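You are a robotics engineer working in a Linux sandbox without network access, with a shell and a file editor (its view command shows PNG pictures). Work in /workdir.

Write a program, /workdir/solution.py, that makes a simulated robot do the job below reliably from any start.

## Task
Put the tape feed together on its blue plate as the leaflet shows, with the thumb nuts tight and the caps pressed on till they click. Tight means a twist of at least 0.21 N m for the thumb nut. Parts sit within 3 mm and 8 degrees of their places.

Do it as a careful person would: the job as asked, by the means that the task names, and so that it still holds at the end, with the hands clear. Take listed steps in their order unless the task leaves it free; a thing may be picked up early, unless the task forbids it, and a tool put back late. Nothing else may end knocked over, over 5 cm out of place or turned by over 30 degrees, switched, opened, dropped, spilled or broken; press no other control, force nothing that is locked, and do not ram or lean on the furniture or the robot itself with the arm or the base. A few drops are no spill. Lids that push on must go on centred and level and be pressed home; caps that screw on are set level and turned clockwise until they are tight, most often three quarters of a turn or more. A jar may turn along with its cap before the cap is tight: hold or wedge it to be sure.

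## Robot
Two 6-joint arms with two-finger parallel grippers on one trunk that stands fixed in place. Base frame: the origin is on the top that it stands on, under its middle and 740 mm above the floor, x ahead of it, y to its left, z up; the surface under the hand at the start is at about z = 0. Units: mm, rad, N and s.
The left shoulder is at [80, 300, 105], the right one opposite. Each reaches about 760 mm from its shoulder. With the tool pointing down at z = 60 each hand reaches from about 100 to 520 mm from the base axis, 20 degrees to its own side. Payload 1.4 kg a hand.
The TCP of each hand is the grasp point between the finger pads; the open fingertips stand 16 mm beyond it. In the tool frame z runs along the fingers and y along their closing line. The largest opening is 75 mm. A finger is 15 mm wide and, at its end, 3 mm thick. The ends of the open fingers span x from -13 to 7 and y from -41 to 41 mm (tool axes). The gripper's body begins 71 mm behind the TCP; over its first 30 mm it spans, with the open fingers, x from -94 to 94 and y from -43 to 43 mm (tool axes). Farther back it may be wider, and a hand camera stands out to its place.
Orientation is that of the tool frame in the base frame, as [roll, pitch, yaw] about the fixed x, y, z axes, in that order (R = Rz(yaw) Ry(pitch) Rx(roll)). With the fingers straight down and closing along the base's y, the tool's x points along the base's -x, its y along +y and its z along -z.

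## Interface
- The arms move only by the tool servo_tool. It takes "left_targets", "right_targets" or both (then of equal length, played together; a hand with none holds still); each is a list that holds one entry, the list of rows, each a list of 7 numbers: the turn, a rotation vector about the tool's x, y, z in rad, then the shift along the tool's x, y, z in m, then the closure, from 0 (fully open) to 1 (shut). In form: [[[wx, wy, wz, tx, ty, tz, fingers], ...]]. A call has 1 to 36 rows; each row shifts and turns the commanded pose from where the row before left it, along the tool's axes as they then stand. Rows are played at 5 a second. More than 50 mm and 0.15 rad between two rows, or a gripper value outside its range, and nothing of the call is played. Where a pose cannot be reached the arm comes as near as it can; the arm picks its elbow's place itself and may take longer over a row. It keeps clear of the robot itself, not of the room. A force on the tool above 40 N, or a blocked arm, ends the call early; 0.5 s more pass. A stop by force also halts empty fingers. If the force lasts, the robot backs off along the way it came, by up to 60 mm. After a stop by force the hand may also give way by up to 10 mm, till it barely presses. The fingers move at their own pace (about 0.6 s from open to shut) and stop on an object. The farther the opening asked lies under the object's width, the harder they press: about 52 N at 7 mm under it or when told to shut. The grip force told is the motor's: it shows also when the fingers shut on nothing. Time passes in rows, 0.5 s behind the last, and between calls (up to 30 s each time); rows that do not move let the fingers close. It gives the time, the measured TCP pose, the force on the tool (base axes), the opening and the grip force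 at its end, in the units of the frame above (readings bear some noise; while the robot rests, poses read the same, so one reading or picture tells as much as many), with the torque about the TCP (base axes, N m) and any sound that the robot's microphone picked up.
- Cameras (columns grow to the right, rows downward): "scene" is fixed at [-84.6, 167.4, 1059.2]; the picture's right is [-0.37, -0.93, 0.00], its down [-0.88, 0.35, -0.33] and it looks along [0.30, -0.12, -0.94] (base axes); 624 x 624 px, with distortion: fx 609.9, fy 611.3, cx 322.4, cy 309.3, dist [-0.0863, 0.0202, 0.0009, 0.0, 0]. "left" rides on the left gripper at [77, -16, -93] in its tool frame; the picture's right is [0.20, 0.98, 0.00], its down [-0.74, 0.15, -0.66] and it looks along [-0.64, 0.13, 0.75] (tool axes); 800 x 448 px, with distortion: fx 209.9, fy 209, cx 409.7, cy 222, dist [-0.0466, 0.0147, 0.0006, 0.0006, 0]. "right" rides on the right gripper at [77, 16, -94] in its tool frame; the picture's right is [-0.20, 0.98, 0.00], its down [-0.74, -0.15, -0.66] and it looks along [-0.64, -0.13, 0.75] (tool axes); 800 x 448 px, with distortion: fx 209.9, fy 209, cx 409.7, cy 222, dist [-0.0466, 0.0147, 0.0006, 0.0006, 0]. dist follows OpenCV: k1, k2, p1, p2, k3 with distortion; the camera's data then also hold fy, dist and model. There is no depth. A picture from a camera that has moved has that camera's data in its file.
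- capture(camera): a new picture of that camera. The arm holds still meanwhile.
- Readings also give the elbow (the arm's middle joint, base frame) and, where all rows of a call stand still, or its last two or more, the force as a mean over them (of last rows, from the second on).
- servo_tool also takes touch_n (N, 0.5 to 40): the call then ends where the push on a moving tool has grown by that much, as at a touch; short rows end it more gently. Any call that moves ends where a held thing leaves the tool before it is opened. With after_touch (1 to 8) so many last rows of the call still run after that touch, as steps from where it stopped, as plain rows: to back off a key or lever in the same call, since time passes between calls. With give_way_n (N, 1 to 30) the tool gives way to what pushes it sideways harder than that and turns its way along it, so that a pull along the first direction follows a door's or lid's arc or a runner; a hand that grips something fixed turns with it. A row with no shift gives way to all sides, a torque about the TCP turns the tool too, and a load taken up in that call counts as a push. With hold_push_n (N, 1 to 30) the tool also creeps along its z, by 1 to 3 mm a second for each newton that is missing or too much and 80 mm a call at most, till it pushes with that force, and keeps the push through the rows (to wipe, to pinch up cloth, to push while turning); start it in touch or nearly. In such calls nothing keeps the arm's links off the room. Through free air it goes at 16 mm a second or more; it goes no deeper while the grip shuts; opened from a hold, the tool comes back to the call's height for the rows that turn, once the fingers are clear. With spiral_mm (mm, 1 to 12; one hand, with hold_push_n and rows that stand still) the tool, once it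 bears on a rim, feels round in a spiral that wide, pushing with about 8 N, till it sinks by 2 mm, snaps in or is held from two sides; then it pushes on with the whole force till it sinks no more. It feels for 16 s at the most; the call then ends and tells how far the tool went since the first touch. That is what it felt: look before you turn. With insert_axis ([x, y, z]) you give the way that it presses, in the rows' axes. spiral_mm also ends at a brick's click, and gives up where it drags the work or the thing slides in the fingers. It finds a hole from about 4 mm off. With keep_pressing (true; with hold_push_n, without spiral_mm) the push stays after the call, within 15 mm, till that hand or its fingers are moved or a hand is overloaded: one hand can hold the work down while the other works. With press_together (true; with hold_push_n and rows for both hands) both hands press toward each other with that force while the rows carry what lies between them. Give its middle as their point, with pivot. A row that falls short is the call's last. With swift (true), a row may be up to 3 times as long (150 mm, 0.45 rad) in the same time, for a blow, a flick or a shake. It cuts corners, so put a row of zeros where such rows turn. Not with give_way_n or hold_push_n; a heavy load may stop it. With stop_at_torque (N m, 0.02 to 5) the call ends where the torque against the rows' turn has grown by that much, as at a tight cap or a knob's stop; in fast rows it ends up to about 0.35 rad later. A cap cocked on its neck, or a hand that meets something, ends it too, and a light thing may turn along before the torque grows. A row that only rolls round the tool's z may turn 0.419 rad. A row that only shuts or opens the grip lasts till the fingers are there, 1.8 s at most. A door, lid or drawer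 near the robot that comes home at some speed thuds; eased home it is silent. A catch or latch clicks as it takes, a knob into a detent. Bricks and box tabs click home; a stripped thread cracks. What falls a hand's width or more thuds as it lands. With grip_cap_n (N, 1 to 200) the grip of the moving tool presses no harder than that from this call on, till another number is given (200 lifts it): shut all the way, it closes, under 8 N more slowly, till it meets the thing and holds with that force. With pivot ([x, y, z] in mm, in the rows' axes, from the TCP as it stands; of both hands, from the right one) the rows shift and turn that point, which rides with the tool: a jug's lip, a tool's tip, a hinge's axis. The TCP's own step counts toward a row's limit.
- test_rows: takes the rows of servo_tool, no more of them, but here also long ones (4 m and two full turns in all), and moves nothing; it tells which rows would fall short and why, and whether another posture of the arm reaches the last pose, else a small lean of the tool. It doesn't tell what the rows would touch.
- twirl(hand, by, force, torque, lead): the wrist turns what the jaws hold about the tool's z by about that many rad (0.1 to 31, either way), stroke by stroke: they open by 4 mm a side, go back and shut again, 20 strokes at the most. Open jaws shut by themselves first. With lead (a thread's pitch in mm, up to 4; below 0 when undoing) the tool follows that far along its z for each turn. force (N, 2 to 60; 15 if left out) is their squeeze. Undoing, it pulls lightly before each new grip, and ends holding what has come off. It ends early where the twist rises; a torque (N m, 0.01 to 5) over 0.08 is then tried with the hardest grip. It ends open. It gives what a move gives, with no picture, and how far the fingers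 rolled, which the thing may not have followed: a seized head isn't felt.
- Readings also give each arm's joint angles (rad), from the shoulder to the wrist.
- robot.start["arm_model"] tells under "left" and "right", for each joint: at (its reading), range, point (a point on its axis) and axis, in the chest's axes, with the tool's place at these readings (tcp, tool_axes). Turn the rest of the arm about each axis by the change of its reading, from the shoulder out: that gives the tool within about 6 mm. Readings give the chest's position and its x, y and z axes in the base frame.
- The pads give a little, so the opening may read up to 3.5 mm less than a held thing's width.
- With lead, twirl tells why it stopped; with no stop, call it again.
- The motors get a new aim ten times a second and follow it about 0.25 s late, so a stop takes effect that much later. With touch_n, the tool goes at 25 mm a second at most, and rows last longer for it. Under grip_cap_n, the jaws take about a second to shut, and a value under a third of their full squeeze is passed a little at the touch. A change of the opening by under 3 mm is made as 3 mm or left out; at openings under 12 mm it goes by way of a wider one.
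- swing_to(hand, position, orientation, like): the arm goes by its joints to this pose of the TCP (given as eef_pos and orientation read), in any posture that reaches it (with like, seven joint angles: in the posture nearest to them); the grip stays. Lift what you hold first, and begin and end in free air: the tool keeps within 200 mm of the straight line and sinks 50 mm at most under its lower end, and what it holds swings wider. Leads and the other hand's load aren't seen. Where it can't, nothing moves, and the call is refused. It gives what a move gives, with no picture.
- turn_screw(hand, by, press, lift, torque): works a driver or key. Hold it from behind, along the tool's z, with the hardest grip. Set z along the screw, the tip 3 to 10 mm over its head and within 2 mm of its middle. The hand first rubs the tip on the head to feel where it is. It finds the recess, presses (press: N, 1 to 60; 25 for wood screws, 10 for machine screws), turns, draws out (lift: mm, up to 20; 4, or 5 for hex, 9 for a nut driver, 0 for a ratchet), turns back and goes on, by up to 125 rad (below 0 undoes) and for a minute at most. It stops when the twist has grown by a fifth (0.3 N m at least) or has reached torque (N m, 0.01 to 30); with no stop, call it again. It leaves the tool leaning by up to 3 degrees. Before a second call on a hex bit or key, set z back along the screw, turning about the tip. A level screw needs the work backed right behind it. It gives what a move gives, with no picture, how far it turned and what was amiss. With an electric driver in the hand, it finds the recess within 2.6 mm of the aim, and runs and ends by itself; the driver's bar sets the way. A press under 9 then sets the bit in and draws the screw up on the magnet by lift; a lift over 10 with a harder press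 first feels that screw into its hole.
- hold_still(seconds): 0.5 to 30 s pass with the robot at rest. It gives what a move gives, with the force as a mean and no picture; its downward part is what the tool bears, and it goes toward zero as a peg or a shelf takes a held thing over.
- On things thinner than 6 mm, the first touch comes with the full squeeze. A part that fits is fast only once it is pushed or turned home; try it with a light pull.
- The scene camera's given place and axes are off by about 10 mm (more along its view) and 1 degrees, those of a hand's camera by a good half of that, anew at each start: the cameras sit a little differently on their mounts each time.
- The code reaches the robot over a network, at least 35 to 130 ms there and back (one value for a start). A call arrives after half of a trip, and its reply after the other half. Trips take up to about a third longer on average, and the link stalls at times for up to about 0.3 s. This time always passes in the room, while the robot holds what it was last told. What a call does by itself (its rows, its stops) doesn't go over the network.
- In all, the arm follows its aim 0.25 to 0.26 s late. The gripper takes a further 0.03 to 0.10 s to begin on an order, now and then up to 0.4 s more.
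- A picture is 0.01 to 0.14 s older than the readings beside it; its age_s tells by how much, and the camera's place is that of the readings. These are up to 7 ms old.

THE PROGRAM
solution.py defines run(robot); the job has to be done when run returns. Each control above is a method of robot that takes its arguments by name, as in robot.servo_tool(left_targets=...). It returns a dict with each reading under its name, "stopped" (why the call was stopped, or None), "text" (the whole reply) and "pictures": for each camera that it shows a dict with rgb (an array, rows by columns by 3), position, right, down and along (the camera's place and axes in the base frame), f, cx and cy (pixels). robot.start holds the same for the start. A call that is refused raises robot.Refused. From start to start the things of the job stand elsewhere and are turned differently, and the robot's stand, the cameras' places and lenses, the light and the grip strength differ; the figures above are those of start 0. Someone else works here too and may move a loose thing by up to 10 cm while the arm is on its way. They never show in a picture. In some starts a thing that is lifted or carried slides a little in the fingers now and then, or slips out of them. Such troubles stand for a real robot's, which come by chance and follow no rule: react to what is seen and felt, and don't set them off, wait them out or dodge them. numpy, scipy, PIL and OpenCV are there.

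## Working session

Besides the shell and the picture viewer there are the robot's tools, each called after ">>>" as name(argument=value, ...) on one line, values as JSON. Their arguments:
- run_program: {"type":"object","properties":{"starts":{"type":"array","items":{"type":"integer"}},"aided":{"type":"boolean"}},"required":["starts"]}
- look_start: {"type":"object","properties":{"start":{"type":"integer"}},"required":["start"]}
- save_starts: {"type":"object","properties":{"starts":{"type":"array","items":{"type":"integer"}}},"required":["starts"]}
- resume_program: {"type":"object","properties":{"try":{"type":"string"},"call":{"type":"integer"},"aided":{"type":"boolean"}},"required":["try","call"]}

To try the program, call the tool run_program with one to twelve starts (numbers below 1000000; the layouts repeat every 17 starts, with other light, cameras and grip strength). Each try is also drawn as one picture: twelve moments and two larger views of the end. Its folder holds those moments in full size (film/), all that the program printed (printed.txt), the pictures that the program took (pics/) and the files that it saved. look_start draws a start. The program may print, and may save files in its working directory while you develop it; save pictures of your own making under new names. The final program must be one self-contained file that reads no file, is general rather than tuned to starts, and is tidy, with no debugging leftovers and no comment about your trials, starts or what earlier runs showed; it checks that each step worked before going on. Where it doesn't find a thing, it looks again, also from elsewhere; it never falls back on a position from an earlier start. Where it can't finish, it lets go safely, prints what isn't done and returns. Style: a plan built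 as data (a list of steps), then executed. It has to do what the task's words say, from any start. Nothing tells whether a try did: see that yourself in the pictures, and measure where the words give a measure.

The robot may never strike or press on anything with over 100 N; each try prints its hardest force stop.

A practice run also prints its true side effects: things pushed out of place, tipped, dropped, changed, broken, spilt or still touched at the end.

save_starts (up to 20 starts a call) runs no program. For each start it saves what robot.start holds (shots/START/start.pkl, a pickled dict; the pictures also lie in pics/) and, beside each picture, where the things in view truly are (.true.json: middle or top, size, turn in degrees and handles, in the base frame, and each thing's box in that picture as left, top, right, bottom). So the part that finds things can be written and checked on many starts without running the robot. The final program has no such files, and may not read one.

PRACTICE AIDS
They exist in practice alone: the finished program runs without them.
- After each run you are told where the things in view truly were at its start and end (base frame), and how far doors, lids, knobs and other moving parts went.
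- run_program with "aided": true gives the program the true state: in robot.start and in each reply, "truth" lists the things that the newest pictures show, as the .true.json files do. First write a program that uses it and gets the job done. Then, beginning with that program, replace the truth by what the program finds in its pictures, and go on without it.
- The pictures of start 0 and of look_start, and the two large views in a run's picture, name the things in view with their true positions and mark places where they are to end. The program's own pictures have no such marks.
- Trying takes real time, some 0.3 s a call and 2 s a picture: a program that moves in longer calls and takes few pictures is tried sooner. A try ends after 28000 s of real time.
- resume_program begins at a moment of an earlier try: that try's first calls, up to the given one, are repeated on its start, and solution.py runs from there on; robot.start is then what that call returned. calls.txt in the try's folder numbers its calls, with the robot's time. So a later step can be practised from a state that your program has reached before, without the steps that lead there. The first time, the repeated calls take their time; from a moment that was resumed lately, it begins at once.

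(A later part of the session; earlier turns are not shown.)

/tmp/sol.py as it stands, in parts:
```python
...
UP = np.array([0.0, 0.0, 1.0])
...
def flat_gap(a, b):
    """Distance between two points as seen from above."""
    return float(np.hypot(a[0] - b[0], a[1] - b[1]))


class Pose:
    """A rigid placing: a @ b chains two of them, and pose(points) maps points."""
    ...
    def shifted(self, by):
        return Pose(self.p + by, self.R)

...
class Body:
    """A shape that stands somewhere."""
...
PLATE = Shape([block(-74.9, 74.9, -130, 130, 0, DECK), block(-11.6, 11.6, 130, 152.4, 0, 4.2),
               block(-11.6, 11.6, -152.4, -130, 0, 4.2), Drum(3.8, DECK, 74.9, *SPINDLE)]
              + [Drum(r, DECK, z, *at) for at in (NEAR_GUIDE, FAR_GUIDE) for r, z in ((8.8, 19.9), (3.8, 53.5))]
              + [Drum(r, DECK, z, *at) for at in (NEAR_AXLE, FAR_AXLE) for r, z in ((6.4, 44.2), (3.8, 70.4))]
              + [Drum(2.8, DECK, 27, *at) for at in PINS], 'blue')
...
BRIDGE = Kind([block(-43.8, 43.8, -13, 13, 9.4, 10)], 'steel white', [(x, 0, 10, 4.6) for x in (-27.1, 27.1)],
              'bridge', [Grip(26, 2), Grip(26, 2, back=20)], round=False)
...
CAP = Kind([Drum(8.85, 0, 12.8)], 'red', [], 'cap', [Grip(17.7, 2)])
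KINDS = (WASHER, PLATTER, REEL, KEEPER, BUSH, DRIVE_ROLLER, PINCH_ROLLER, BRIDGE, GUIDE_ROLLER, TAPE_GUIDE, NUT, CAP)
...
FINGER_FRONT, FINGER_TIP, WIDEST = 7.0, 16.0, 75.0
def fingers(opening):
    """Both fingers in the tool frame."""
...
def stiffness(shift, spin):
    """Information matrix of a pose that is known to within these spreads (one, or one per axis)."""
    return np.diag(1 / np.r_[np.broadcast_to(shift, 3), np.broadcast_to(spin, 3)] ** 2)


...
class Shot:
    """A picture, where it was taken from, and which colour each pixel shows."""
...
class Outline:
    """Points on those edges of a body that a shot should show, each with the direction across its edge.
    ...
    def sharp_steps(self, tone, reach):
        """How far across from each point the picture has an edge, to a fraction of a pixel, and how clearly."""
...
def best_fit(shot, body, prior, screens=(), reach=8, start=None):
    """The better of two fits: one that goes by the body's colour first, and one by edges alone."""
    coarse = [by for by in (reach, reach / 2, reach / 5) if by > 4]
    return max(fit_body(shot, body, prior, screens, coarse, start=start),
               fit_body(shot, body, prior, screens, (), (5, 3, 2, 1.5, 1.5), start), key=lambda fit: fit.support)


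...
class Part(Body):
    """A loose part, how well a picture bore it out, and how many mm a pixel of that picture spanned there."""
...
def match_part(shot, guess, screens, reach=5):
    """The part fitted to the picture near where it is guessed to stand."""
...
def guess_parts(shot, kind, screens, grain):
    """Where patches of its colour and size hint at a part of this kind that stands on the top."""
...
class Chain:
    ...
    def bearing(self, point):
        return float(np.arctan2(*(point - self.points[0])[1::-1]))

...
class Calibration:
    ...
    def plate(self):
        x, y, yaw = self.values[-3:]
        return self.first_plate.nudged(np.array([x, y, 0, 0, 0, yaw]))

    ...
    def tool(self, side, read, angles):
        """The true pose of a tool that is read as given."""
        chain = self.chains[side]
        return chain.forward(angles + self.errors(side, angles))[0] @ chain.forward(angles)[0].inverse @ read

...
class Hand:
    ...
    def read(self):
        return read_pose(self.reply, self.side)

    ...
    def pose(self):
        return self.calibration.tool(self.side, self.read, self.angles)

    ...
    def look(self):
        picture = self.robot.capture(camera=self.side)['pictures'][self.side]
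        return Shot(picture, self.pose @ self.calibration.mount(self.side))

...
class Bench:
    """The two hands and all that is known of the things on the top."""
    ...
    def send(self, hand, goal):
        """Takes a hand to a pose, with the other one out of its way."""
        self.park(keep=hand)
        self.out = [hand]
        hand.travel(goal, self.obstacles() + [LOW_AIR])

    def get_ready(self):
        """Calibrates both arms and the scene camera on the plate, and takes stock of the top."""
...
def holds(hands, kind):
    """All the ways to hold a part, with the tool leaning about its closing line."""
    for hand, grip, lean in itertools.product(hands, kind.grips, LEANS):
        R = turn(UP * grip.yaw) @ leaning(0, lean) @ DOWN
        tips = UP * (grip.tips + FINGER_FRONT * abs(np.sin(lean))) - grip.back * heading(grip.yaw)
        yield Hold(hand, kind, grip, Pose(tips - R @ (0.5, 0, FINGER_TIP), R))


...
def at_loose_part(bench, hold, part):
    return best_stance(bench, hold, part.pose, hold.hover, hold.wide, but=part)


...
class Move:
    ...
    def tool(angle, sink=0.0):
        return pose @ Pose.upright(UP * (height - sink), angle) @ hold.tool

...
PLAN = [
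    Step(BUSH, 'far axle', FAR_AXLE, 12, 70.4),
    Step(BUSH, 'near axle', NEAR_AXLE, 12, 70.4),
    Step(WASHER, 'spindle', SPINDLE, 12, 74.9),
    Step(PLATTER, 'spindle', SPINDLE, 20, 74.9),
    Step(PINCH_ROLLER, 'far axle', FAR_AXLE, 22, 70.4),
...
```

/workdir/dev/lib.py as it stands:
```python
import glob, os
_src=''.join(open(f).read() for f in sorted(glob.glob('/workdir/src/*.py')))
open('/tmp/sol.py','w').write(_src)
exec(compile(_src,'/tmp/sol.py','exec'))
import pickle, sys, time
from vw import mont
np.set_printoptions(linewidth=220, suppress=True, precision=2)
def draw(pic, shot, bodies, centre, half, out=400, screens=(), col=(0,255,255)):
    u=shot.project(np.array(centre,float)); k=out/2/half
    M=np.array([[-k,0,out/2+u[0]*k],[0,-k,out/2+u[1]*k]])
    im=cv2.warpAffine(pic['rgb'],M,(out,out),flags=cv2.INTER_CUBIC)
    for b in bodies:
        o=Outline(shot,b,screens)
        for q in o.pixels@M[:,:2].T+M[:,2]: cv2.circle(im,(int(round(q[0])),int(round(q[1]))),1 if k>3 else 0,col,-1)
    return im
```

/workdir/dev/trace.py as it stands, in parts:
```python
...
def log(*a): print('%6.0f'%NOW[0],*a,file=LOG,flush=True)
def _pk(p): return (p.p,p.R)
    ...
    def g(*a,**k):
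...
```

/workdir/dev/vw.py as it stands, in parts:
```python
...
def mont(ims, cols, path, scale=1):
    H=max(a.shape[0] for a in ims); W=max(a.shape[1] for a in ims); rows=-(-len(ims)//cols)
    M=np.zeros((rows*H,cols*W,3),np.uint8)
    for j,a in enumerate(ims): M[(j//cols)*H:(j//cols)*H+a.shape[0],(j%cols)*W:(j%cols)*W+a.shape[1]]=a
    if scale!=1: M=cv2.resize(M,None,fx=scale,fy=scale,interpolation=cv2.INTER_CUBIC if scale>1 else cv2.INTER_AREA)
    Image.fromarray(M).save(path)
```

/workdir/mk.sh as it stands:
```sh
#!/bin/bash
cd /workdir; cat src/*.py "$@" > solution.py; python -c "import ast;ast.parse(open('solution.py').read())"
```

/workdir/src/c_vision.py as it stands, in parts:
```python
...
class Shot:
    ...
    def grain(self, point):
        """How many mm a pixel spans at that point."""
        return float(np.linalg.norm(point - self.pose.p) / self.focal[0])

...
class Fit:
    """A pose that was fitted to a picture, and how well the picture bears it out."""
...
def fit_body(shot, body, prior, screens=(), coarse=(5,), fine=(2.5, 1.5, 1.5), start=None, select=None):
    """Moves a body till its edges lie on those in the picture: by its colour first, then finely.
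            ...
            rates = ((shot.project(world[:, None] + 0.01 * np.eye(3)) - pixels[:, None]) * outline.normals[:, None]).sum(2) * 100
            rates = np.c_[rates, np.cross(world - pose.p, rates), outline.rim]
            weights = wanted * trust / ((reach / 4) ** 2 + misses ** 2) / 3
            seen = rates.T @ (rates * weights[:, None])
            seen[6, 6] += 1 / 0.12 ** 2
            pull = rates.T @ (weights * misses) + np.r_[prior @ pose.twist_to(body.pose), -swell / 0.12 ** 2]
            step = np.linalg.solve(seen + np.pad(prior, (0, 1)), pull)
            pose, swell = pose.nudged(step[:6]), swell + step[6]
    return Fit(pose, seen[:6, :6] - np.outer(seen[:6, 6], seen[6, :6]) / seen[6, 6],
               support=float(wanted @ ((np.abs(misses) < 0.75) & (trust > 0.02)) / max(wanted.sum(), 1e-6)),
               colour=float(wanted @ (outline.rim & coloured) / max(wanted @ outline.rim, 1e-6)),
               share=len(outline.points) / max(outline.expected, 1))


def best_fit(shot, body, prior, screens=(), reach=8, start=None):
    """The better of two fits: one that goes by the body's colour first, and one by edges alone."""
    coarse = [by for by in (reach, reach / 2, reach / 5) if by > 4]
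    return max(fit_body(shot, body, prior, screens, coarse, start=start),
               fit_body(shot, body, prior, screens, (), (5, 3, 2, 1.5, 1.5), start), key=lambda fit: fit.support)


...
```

View /workdir/v/a.png

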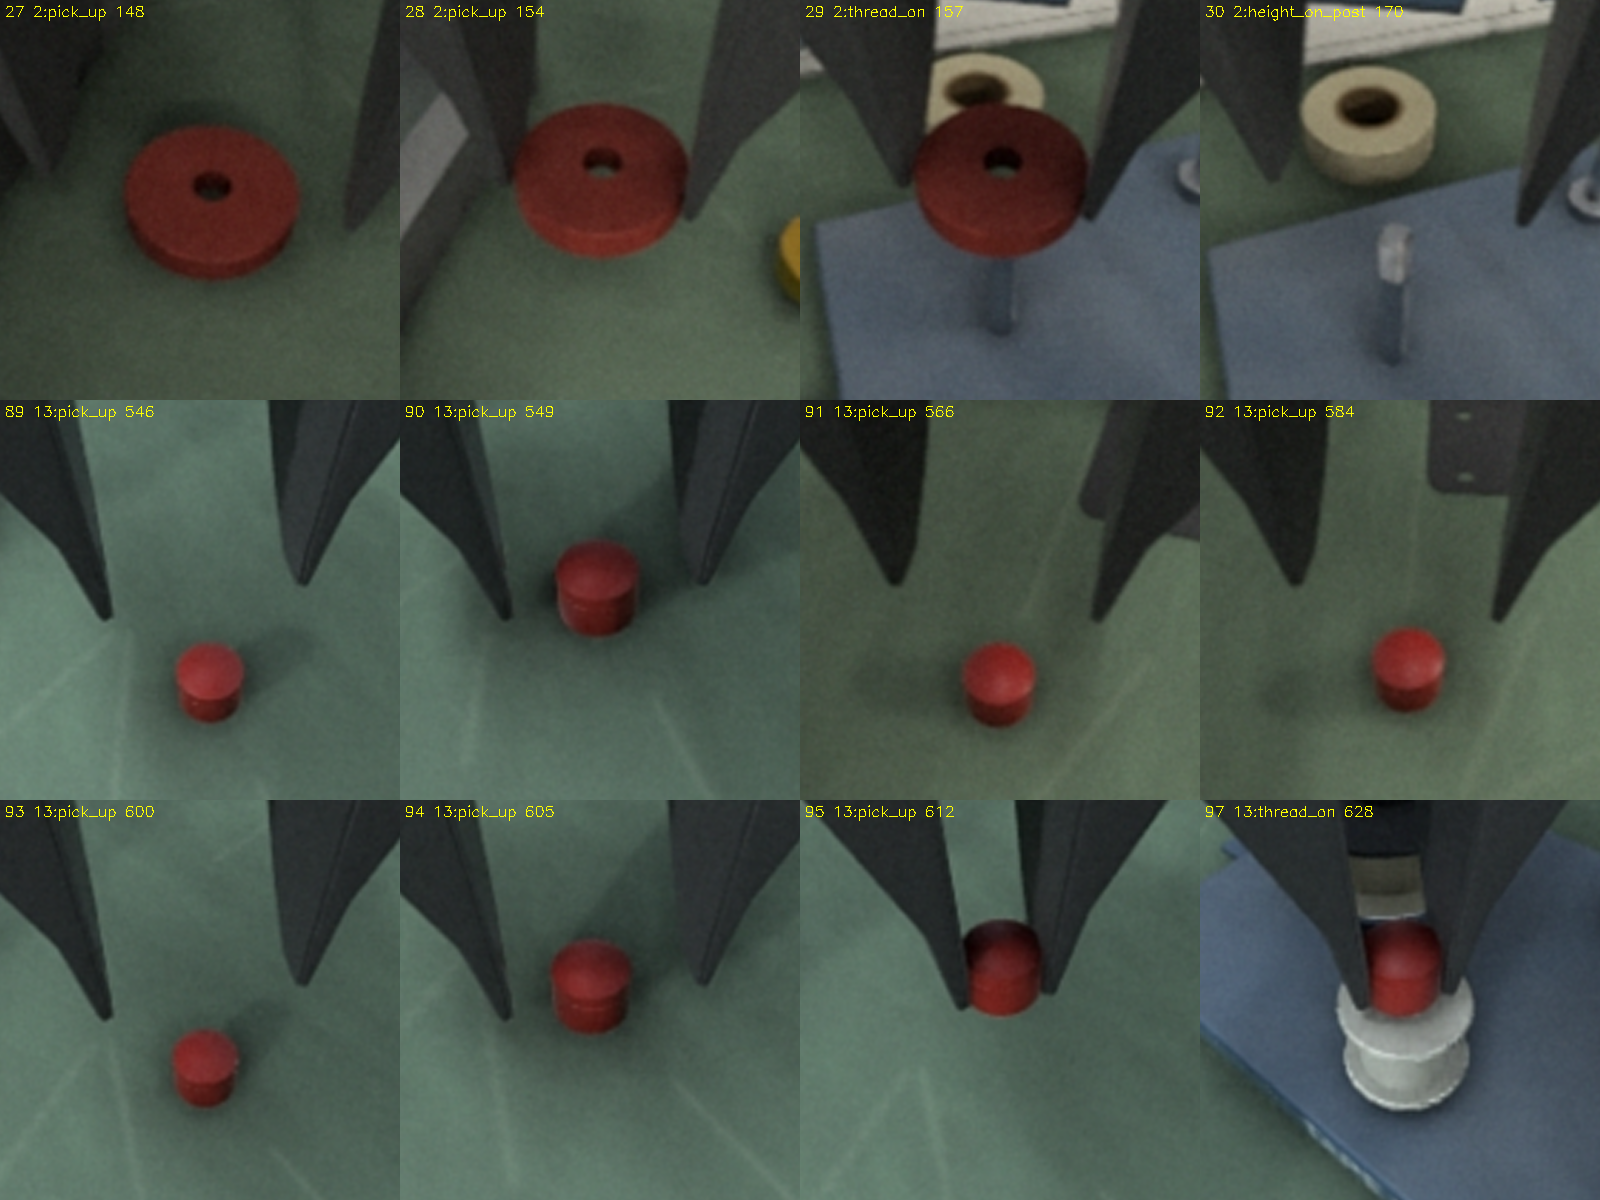

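```bash
cd /workdir && cat > dev/off.py <<'EOF'
import sys; sys.path.insert(0,'dev')
from lib import *
KB={k.name:k for k in KINDS}
_C={}
def load(run):
    if run not in _C: _C[run]=pickle.load(open(f'runs/{run}/shots.pkl','rb'))
    return _C[run]
class E:
    def __init__(s,run,i):
        e=s.e=load(run)[i]; s.pic=e['pic']; s.shot=Shot(e['pic'],Pose(*e['cam'])); s.tool=Pose(*e['tool']); s.plate=Pose(*e['plate'])
        s.fingers=Body(fingers(e['opening']),s.tool)
        s.load=e['load'] and Body(KB[e['load'][0]],s.tool@Pose(*e['load'][1:]))
        s.seated=[Body(KB[n],s.plate@Pose(p,R)) for n,p,R in e['seated']]
        s.loose=[Part(KB[n],Pose(p,R),sc,1.0) for n,p,R,sc in e['loose']]
        s.assembly=[Body(PLATE,s.plate)]+s.seated
    def nearest(s): return min(s.loose,key=lambda p:flat_gap(p.pose.p,s.tool.p))
PAL=np.array([(60,140,60),(40,60,200),(170,170,190),(20,20,20),(255,255,255),(250,230,160),(220,170,0),(255,110,0),(0,255,90),(255,0,0),(255,0,255)],np.uint8)
def huepic(e): return dict(rgb=PAL[e.shot.hues])
EOF
cat > dev/t18.py <<'EOF'
import sys; sys.path.insert(0,'dev')
from off import *
ims=[]
for i in (90,91,92,94):
    e=E('016_start3',i); p=e.nearest(); print(i,p.shape.name,p.pose.p)
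    for reach in (8,20):
        f=best_fit(e.shot,p,stiffness([15, 15, 1], [0.004, 0.004, 0.2]),[e.fingers],reach); m=match_part(e.shot,p,[e.fingers]+e.assembly,reach)
        print('  ',reach,f.support,f.colour,f.share,f.pose.p,m.score)
    ims+= [draw(e.pic,e.shot,[Body(p.shape,f.pose)],f.pose.p+[0,0,6],30), draw(huepic(e),e.shot,[],f.pose.p,120)]
for i in (28,29):
    e=E('016_start3',i); p=e.load
    f=best_fit(e.shot,p,stiffness([4, 4, 0.05], [0.03, 0.03, 0.2]),[e.fingers],6); print(i,f.support)
    ims+= [draw(e.pic,e.shot,[Body(p.shape,f.pose)],f.pose.p+[0,0,6],40), draw(huepic(e),e.shot,[],f.pose.p,120)]
mont(ims,4,'v/a.png')
EOF
python dev/t18.py
```

```text
90 cap [  97.85 -123.85    0.58]
   8 0.10030526256225979 1.0 1.0 [  98.21 -122.78    0.82] 0.10030526256225979
   20 0.5001919612297157 1.0 1.0 [  98.18 -123.01    1.06] 0.5001919612297157
91 cap [  96.3  -130.13   -0.02]
   8 0.4354591368994895 0.2922904071949315 1.0 [  94.31 -128.94   -0.1 ] 0.1272805284411052
   20 0.4354591368994895 0.2922904071949315 1.0 [  94.31 -128.94   -0.1 ] 0.1272805284411052
92 cap [  96.27 -130.47   -0.03]
   8 0.33817977826357115 0.26816415368396906 1.0 [  93.5  -130.49   -0.04] 0.09068769403108287
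   20 0.33817977826357115 0.26816415368396906 1.0 [  93.5  -130.49   -0.04] 0.09068769403108287
94 cap [  99.11 -124.3     0.23]
   8 0.46841904394170963 1.0 1.0 [  98.19 -123.23    0.58] 0.46841904394170963
   20 0.46841904394170963 1.0 1.0 [  98.19 -123.23    0.58] 0.46841904394170963
28 0.6293458442832555
29 0.5675307715015322
```

View /workdir/v/a.png

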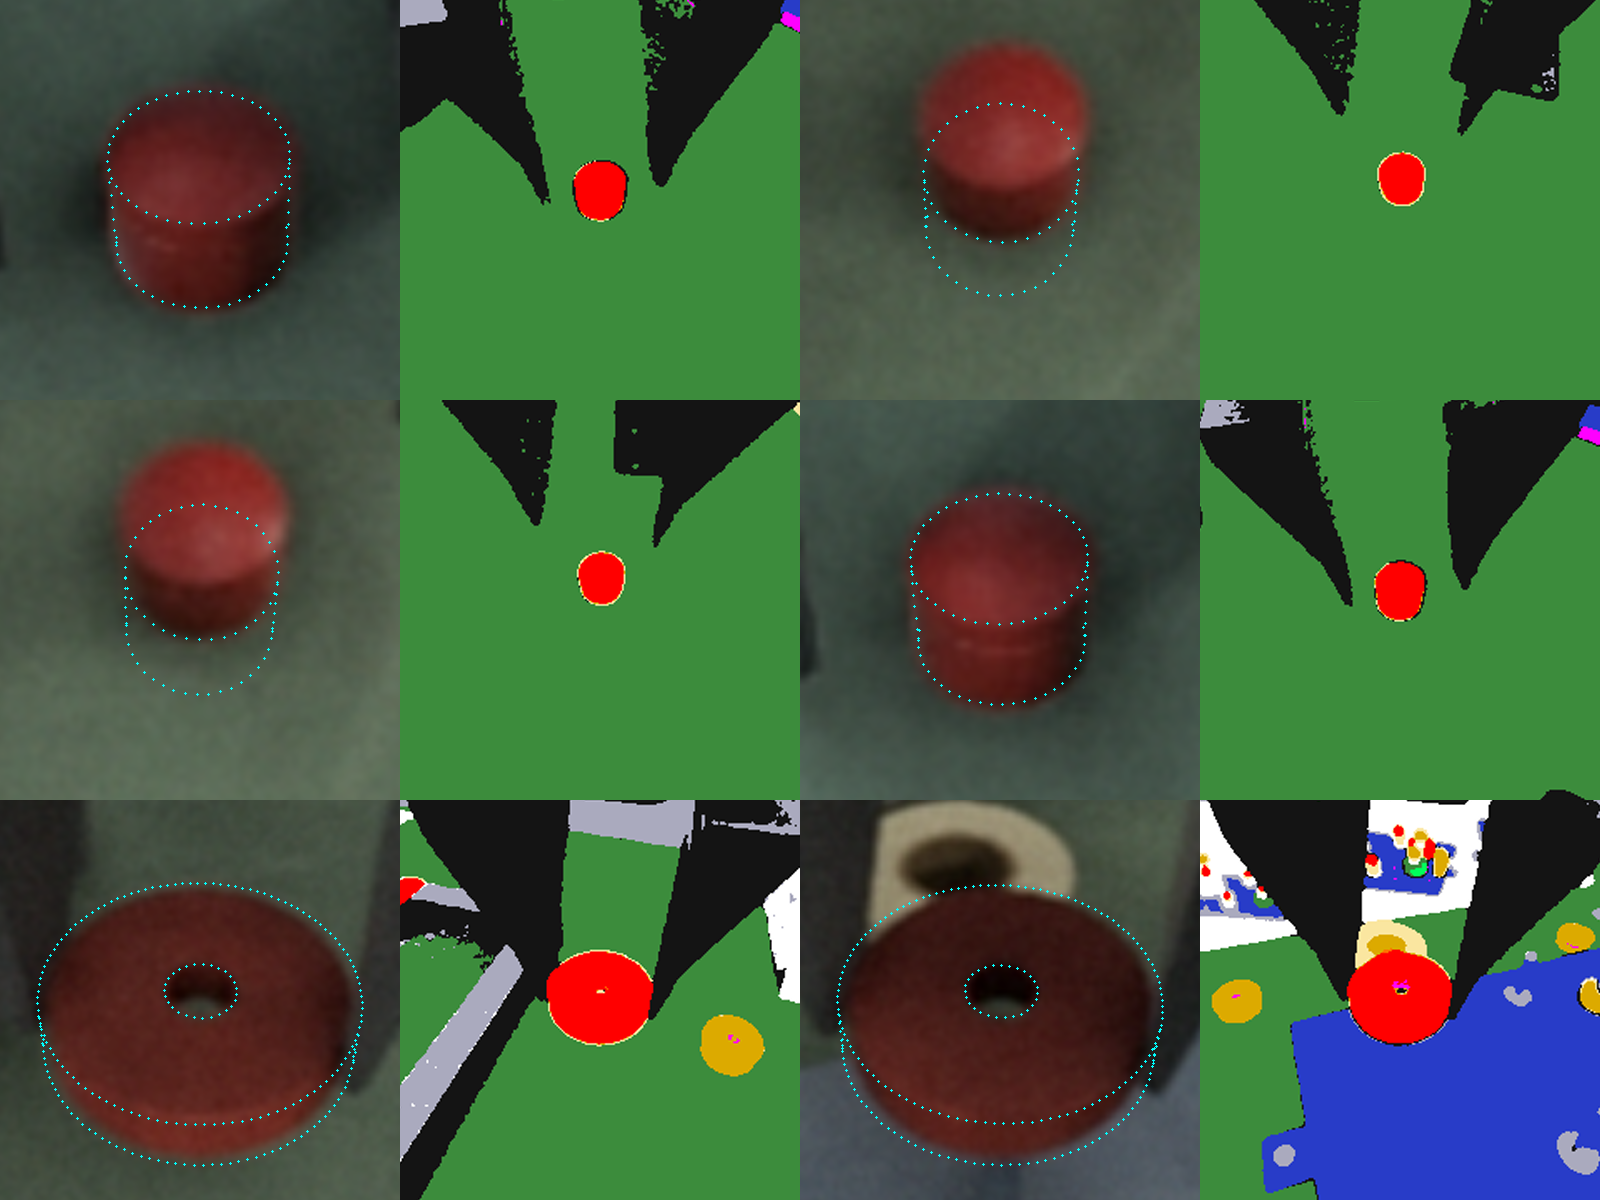

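```bash
cd /workdir && cat > dev/sub.py <<'EOF'
def sub(path,a,b,n=1):
    s=open(path).read(); assert s.count(a)>=1,(path,a); assert n==0 or s.count(a)==n,(path,a,s.count(a)); open(path,'w').write(s.replace(a,b))
EOF
cat > dev/t19.py <<'EOF'
# regression of the close fits over saved runs
import sys; sys.path.insert(0,'dev')
from off import *
from collections import defaultdict
res=defaultdict(list)
for run in sys.argv[1:]:
    for i,r in enumerate(load(run)):
        if ':' not in r['tag']: continue
        step=PLAN[int(r['tag'].split(':')[0])]; what=r['tag'].split(':')[1]; e=E(run,i)
        if e.load:
            axes=np.kron(np.eye(2),e.tool.R); prior=axes@stiffness([4,1,0.05 if step.kind.soft else 3],[0.015,0.04,0.03])@axes.T
            f=best_fit(e.shot,e.load,prior,[e.fingers],6); res['held',step.kind.name].append((f.support,run[-2:],i))
        elif what=='pick_up':
            p=e.nearest()
            if p.shape is not step.kind: continue
            m=match_part(e.shot,p,[e.fingers]+e.assembly,20 if e.tool.p[2]>45 else 8); res['far' if e.tool.p[2]>45 else 'near',step.kind.name].append((m.score,run[-2:],i))
for k in sorted(res): print(k,'n',len(res[k]),'med %.2f'%np.median([x[0] for x in res[k]]),' '.join('%.2f(%s:%d)'%x for x in sorted(res[k])[:3] if x[0]<0.75))
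EOF
python dev/t19.py 016_start0 016_start3 015_start3 | grep '(.*:' > /tmp/a.txt; cat /tmp/a.txt; python - <<'EOF'
import sys; sys.path.insert(0,'dev')
from sub import sub
sub('src/c_vision.py','''    return Fit(pose, seen[:6, :6]''','''    borne = (np.abs(misses) < max(0.75, 0.75 / shot.grain(pose.p))) & (trust > 0.02)
    return Fit(pose, seen[:6, :6]''')
sub('src/c_vision.py','''float(wanted @ ((np.abs(misses) < 0.75) & (trust > 0.02)) / max''','''float(wanted @ borne / max''')
sub('src/c_vision.py','''    return max(fit_body(shot, body, prior, screens, coarse, start=start),
               fit_body(shot, body, prior, screens, (), (5, 3, 2, 1.5, 1.5), start), key=lambda fit: fit.support)''','''    fits = (fit_body(shot, body, prior, screens, coarse, start=start),
            fit_body(shot, body, prior, screens, (), (5, 3, 2, 1.5, 1.5), start))
    return max(fits, key=lambda fit: fit.support + 0.4 * fit.colour)''')
EOF
echo; python dev/t19.py 016_start0 016_start3 015_start3 | grep '(.*:'
```

```text
('far', 'cap') n 7 med 0.96 0.09(t3:92) 0.13(t3:91)
('far', 'guide roller') n 10 med 0.79 0.00(t3:56) 0.66(t3:53) 0.69(t3:50)
('far', 'reel') n 3 med 0.86 0.71(t3:63)
('held', 'brake washer') n 9 med 0.75 0.54(t3:29) 0.65(t3:28) 0.69(t3:28)
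('near', 'cap') n 5 med 0.95 0.10(t3:90) 0.47(t3:94)
('near', 'guide roller') n 9 med 0.71 0.43(t0:52) 0.56(t0:47) 0.60(t3:51)
('near', 'keeper') n 2 med 0.67 0.39(t3:74)
('near', 'platter') n 3 med 0.59 0.57(t3:35) 0.59(t3:39) 0.62(t0:32)
('near', 'reel') n 3 med 0.55 0.44(t0:58) 0.55(t3:64) 0.72(t3:74)

('far', 'cap') n 7 med 0.97 0.09(t3:92) 0.13(t3:91)
('far', 'guide roller') n 10 med 0.83 0.00(t3:56) 0.72(t3:50) 0.74(t3:53)
('held', 'brake washer') n 9 med 0.89 0.73(t3:29)
('near', 'cap') n 5 med 0.96 0.59(t3:90)
('near', 'guide roller') n 9 med 0.79 0.58(t0:52) 0.68(t0:47) 0.74(t3:51)
('near', 'keeper') n 2 med 0.87 0.74(t3:74)
('near', 'platter') n 3 med 0.66 0.65(t3:35) 0.66(t3:39) 0.74(t0:32)
```

```bash
cd /workdir && cat > dev/t18.py <<'EOF'
import sys; sys.path.insert(0,'dev')
from off import *
ims=[]
for i in (91,92):
    e=E('016_start3',i); p=e.nearest(); pr=stiffness([15, 15, 1], [0.004, 0.004, 0.2])
    for coarse,fine in (((20,),()),((20,10),()),((20,10,5),()),((20,10),(2.5,1.5,1.5))):
        f=fit_body(e.shot,p,pr,[e.fingers],coarse,fine)
        print('  ',coarse,fine,f.support,f.colour,f.share,f.pose.p)
        ims+= [draw(e.pic,e.shot,[Body(p.shape,f.pose)],p.pose.p+[0,0,6],30)]
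    print([ (g.pose.p) for g in guess_parts(e.shot,CAP,[e.fingers],1.5)])
mont(ims,4,'v/a.png')
EOF
python dev/t18.py
```

```text
   (20,) () 0.4122015937752614 0.2982000559907978 1.0 [  96.15 -136.66    0.02]
   (20, 10) () 0.11234921003145668 1.0 1.0 [  95.81 -136.39    0.23]
   (20, 10, 5) () 0.3281654098163896 1.0 1.0 [  95.49 -136.      0.47]
   (20, 10) (2.5, 1.5, 1.5) 0.07283184391069497 1.0 1.0 [  96.22 -135.88    0.13]
[array([  96.69, -137.16,    0.  ])]
   (20,) () 0.2020446239448218 0.17642196662773674 1.0 [  93.35 -139.29   -0.01]
   (20, 10) () 0.01567341874626635 1.0 1.0 [  93.11 -138.37    0.23]
   (20, 10, 5) () 0.323962521036951 1.0 1.0 [  93.03 -137.87    0.45]
   (20, 10) (2.5, 1.5, 1.5) 0.019007514408514174 1.0 1.0 [  93.37 -138.26    0.12]
[array([  93.77, -139.55,    0.  ])]
```

```bash
cd /workdir && cat > dev/t18.py <<'EOF'
import sys; sys.path.insert(0,'dev')
from off import *
ims=[]
for run,i in (('016_start3',89),('016_start3',91),('016_start3',92),('016_start0',77)):
    e=E(run,i); p=e.nearest()
    for z in (1,20):
        pr=stiffness([15, 15, z], [0.004, 0.004, 0.2])
        f=fit_body(e.shot,p,pr,[e.fingers],(20,10),(2.5,1.5,1.5))
        o=Outline(e.shot,Body(p.shape,f.pose),[e.fingers]); off,tr=o.sharp_steps(e.shot.tone,2.5)
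        print(i,z,f.support,f.colour,f.share,f.pose.p,'rim off',np.percentile(off[o.rim],[10,50,90]),'trust',np.percentile(tr,[10,50,90]),e.shot.grain(p.pose.p))
        ims+= [draw(e.pic,e.shot,[Body(p.shape,f.pose)],f.pose.p+[0,0,6],20)]
mont(ims,4,'v/a.png')
EOF
python dev/t18.py
```

```text
89 1 0.9907961670765325 1.0 1.0 [  97.85 -123.85    0.58] rim off [-0.03  0.4   0.61] trust [1. 1. 1.] 0.878948021534606
89 20 0.9725595094671842 1.0 1.0 [  96.54 -126.89    5.99] rim off [-0.45 -0.04  0.08] trust [1. 1. 1.] 0.878948021534606
91 1 0.07283184391069497 1.0 1.0 [  96.22 -135.88    0.13] rim off [0.31 0.87 1.16] trust [1. 1. 1.] 0.8521870852292078
91 20 0.9913879350541508 1.0 1.0 [  94.53 -130.22    9.91] rim off [-0.38 -0.04  0.22] trust [1. 1. 1.] 0.8521870852292078
92 1 0.019007514408514174 1.0 1.0 [  93.37 -138.26    0.12] rim off [0.58 1.   1.37] trust [1. 1. 1.] 0.8501733966687142
92 20 0.9912963664172286 1.0 1.0 [  93.54 -130.71   11.96] rim off [-0.46 -0.02  0.2 ] trust [1. 1. 1.] 0.8501733966687142
77 1 0.9786198991415185 1.0 1.0 [ 447.55 -226.15    0.15] rim off [-0.45 -0.11 -0.03] trust [1. 1. 1.] 0.8199621642628598
77 20 0.9894421868930794 1.0 1.0 [ 448.67 -226.07   -1.29] rim off [-0.19  0.    0.11] trust [1. 1. 1.] 0.8199621642628598
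```

View /workdir/v/a.png

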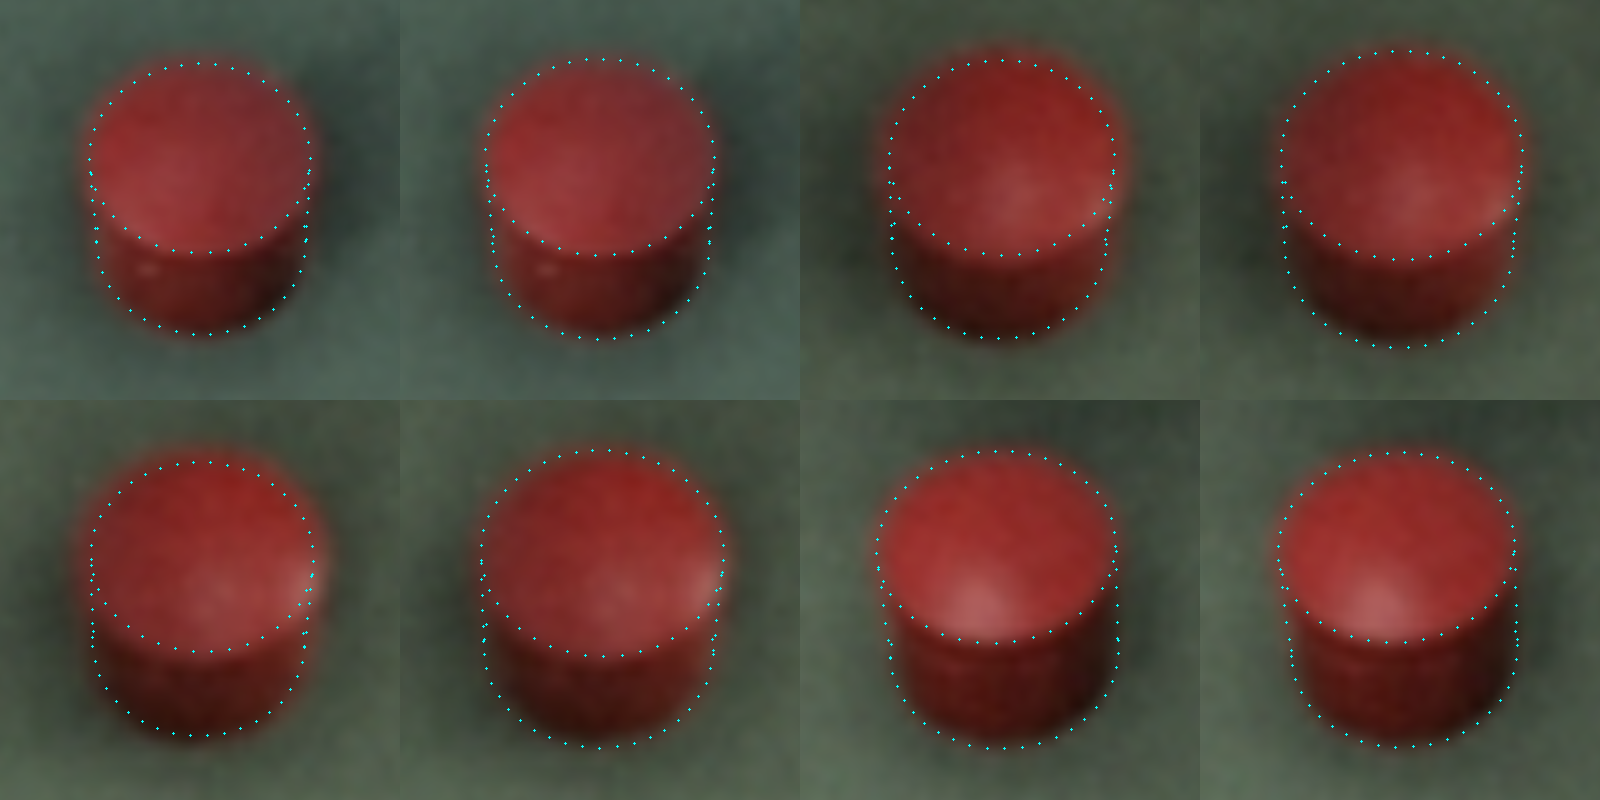

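```bash
cd /workdir && python - <<'EOF'
import sys; sys.path.insert(0,'dev')
from sub import sub
sub('dev/trace.py',"        seated=[","        read=_pk(self.read),angles=self.angles,reply={k:v for k,v in self.reply.items() if k.startswith(self.side)},\n        seated=[")
EOF
cat > dev/e4.py <<'EOF'
def run(robot):
    b=Bench(robot); b.get_ready()
    pickle.dump({k:v for k,v in robot.start.items() if k!='truth'},open('start.pkl','wb'))
    TAG[0]='survey'
    parts=[p for p in b.loose if p.score>0.85 and p.shape not in (BRIDGE,)]
    for hand in b.hands[::-1]:
        for p in sorted(parts,key=lambda p:hand.chain.bearing(p.pose.p)):
            best=min(((at_loose_part(b,h,p),h) for h in holds([hand],p.shape)),key=lambda e:e[0].cost)
            if best[0].cost>3: continue
            h=best[1]; hand.asked=WIDEST
            try: b.send(hand,(best[0].pose@h.tool).shifted(UP*h.hover)); hand.look()
            except Mishap as m: log('!!',m)
    pickle.dump(SHOTS,open('shots.pkl','wb'))
EOF
./mk.sh dev/trace.py dev/e4.py; ls shots/3 shots/3/pics; python -c "
import json;d=json.load(open('shots/3/pics/000_scene.true.json'));print(d[0] if isinstance(d,list) else list(d.items())[:1]); print([x['name'] for x in d])"
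```

```text
shots/3:
pics
start.pkl

shots/3/pics:
000_left.json
000_left.png
000_left.true.json
000_right.json
000_right.png
000_right.true.json
000_scene.json
000_scene.png
000_scene.true.json
[('time_s', 0.0)]Traceback (most recent call last):
  File "<string>", line 2, in <module>
    import json;d=json.load(open('shots/3/pics/000_scene.true.json'));print(d[0] if isinstance(d,list) else list(d.items())[:1]); print([x['name'] for x in d])
                                                                                                                                         ~^^^^^^^^
TypeError: string indices must be integers, not 'str'
```

>>> run_program(starts=[3,0], aided=true)

```text
start 3: the program ran to its end; ended at 156 s after 85 calls; force stops 0; side effects: none; picture: runs/017_start3/film.png
truly, at the start (base frame, mm): brake washer middle [465.0, 323.0, 4.0], turned 92.0 degrees; reel platter middle [340.0, 235.0, 12.0], turned -90.0 degrees; small tape reel middle [486.0, 73.0, 10.0], turned -11.0 degrees; keeper disc middle [203.0, 241.0, 8.0], turned 171.0 degrees; roller bush middle [276.0, -360.0, 5.0], turned 36.0 degrees; roller bush middle [364.0, -182.0, 5.0], turned 89.0 degrees; drive roller middle [198.0, -25.0, 11.0], turned -7.0 degrees; pinch roller middle [455.0, -312.0, 11.0], turned 171.0 degrees; roller bridge middle [448.0, -147.0, 5.0], turned 91.0 degrees; guide roller middle [190.0, 38.0, 12.0], turned -103.0 degrees; guide roller middle [242.0, -252.0, 12.0], turned -162.0 degrees; tape guide middle [203.0, -112.0, 20.0], turned 45.0 degrees; thumb nut middle [459.0, -87.0, 8.0], turned -133.0 degrees; thumb nut middle [494.0, 262.0, 8.0], turned 110.0 degrees; thumb nut middle [469.0, 180.0, 8.0], turned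 -76.0 degrees; post cap middle [361.0, -249.0, 8.0], turned 53.0 degrees
truly, at the end (base frame, mm): brake washer middle [465.0, 323.0, 4.0], turned 92.0 degrees; reel platter middle [340.0, 235.0, 12.0], turned -90.0 degrees; small tape reel middle [486.0, 73.0, 10.0], turned -11.0 degrees; keeper disc middle [203.0, 241.0, 8.0], turned 171.0 degrees; roller bush middle [276.0, -360.0, 5.0], turned 36.0 degrees; roller bush middle [364.0, -182.0, 5.0], turned 89.0 degrees; drive roller middle [198.0, -25.0, 11.0], turned -7.0 degrees; pinch roller middle [455.0, -312.0, 11.0], turned 171.0 degrees; roller bridge middle [448.0, -147.0, 5.0], turned 91.0 degrees; guide roller middle [190.0, 38.0, 12.0], turned -103.0 degrees; guide roller middle [242.0, -252.0, 12.0], turned -162.0 degrees; tape guide middle [203.0, -112.0, 20.0], turned 45.0 degrees; thumb nut middle [459.0, -87.0, 8.0], turned -133.0 degrees; thumb nut middle [494.0, 262.0, 8.0], turned 110.0 degrees; thumb nut middle [469.0, 180.0, 8.0], turned -76.0 degrees; post cap middle [361.0, -249.0, 8.0], turned 53.0 degrees

start 0: the program ran to its end; ended at 152 s after 83 calls; force stops 0; side effects: none; picture: runs/017_start0/film.png
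truly, at the start (base frame, mm): brake washer middle [114.0, 108.0, 4.0], turned 109.0 degrees; reel platter middle [285.0, 305.0, 12.0], turned 174.0 degrees; small tape reel middle [453.0, 189.0, 10.0], turned 50.0 degrees; keeper disc middle [464.0, 294.0, 8.0], turned -148.0 degrees; roller bush middle [260.0, -160.0, 5.0], turned 135.0 degrees; roller bush middle [111.0, 37.0, 5.0], turned -130.0 degrees; drive roller middle [477.0, -39.0, 11.0], turned -42.0 degrees; pinch roller middle [417.0, -405.0, 11.0], turned -48.0 degrees; roller bridge middle [239.0, -259.0, 5.0], turned -94.0 degrees; guide roller middle [214.0, 27.0, 12.0], turned 155.0 degrees; guide roller middle [425.0, -146.0, 12.0], turned 112.0 degrees; tape guide middle [495.0, -343.0, 20.0], turned -175.0 degrees; thumb nut middle [340.0, -162.0, 8.0], turned 16.0 degrees; thumb nut middle [479.0, -277.0, 8.0], turned -10.0 degrees; thumb nut middle [191.0, -109.0, 8.0], turned 74.0 degrees; post cap middle [215.0, -201.0, 8.0], turned -176.0 degrees
truly, at the end (base frame, mm): brake washer middle [114.0, 108.0, 4.0], turned 109.0 degrees; reel platter middle [285.0, 305.0, 12.0], turned 174.0 degrees; small tape reel middle [453.0, 189.0, 10.0], turned 50.0 degrees; keeper disc middle [464.0, 294.0, 8.0], turned -148.0 degrees; roller bush middle [260.0, -160.0, 5.0], turned 135.0 degrees; roller bush middle [111.0, 37.0, 5.0], turned -130.0 degrees; drive roller middle [477.0, -39.0, 11.0], turned -42.0 degrees; pinch roller middle [417.0, -405.0, 11.0], turned -48.0 degrees; roller bridge middle [239.0, -259.0, 5.0], turned -94.0 degrees; guide roller middle [214.0, 27.0, 12.0], turned 155.0 degrees; guide roller middle [425.0, -146.0, 12.0], turned 112.0 degrees; tape guide middle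 [495.0, -343.0, 20.0], turned -175.0 degrees; thumb nut middle [340.0, -162.0, 8.0], turned 16.0 degrees; thumb nut middle [479.0, -277.0, 8.0], turned -10.0 degrees; thumb nut middle [191.0, -109.0, 8.0], turned 74.0 degrees; post cap middle [215.0, -201.0, 8.0], turned -176.0 degrees
```

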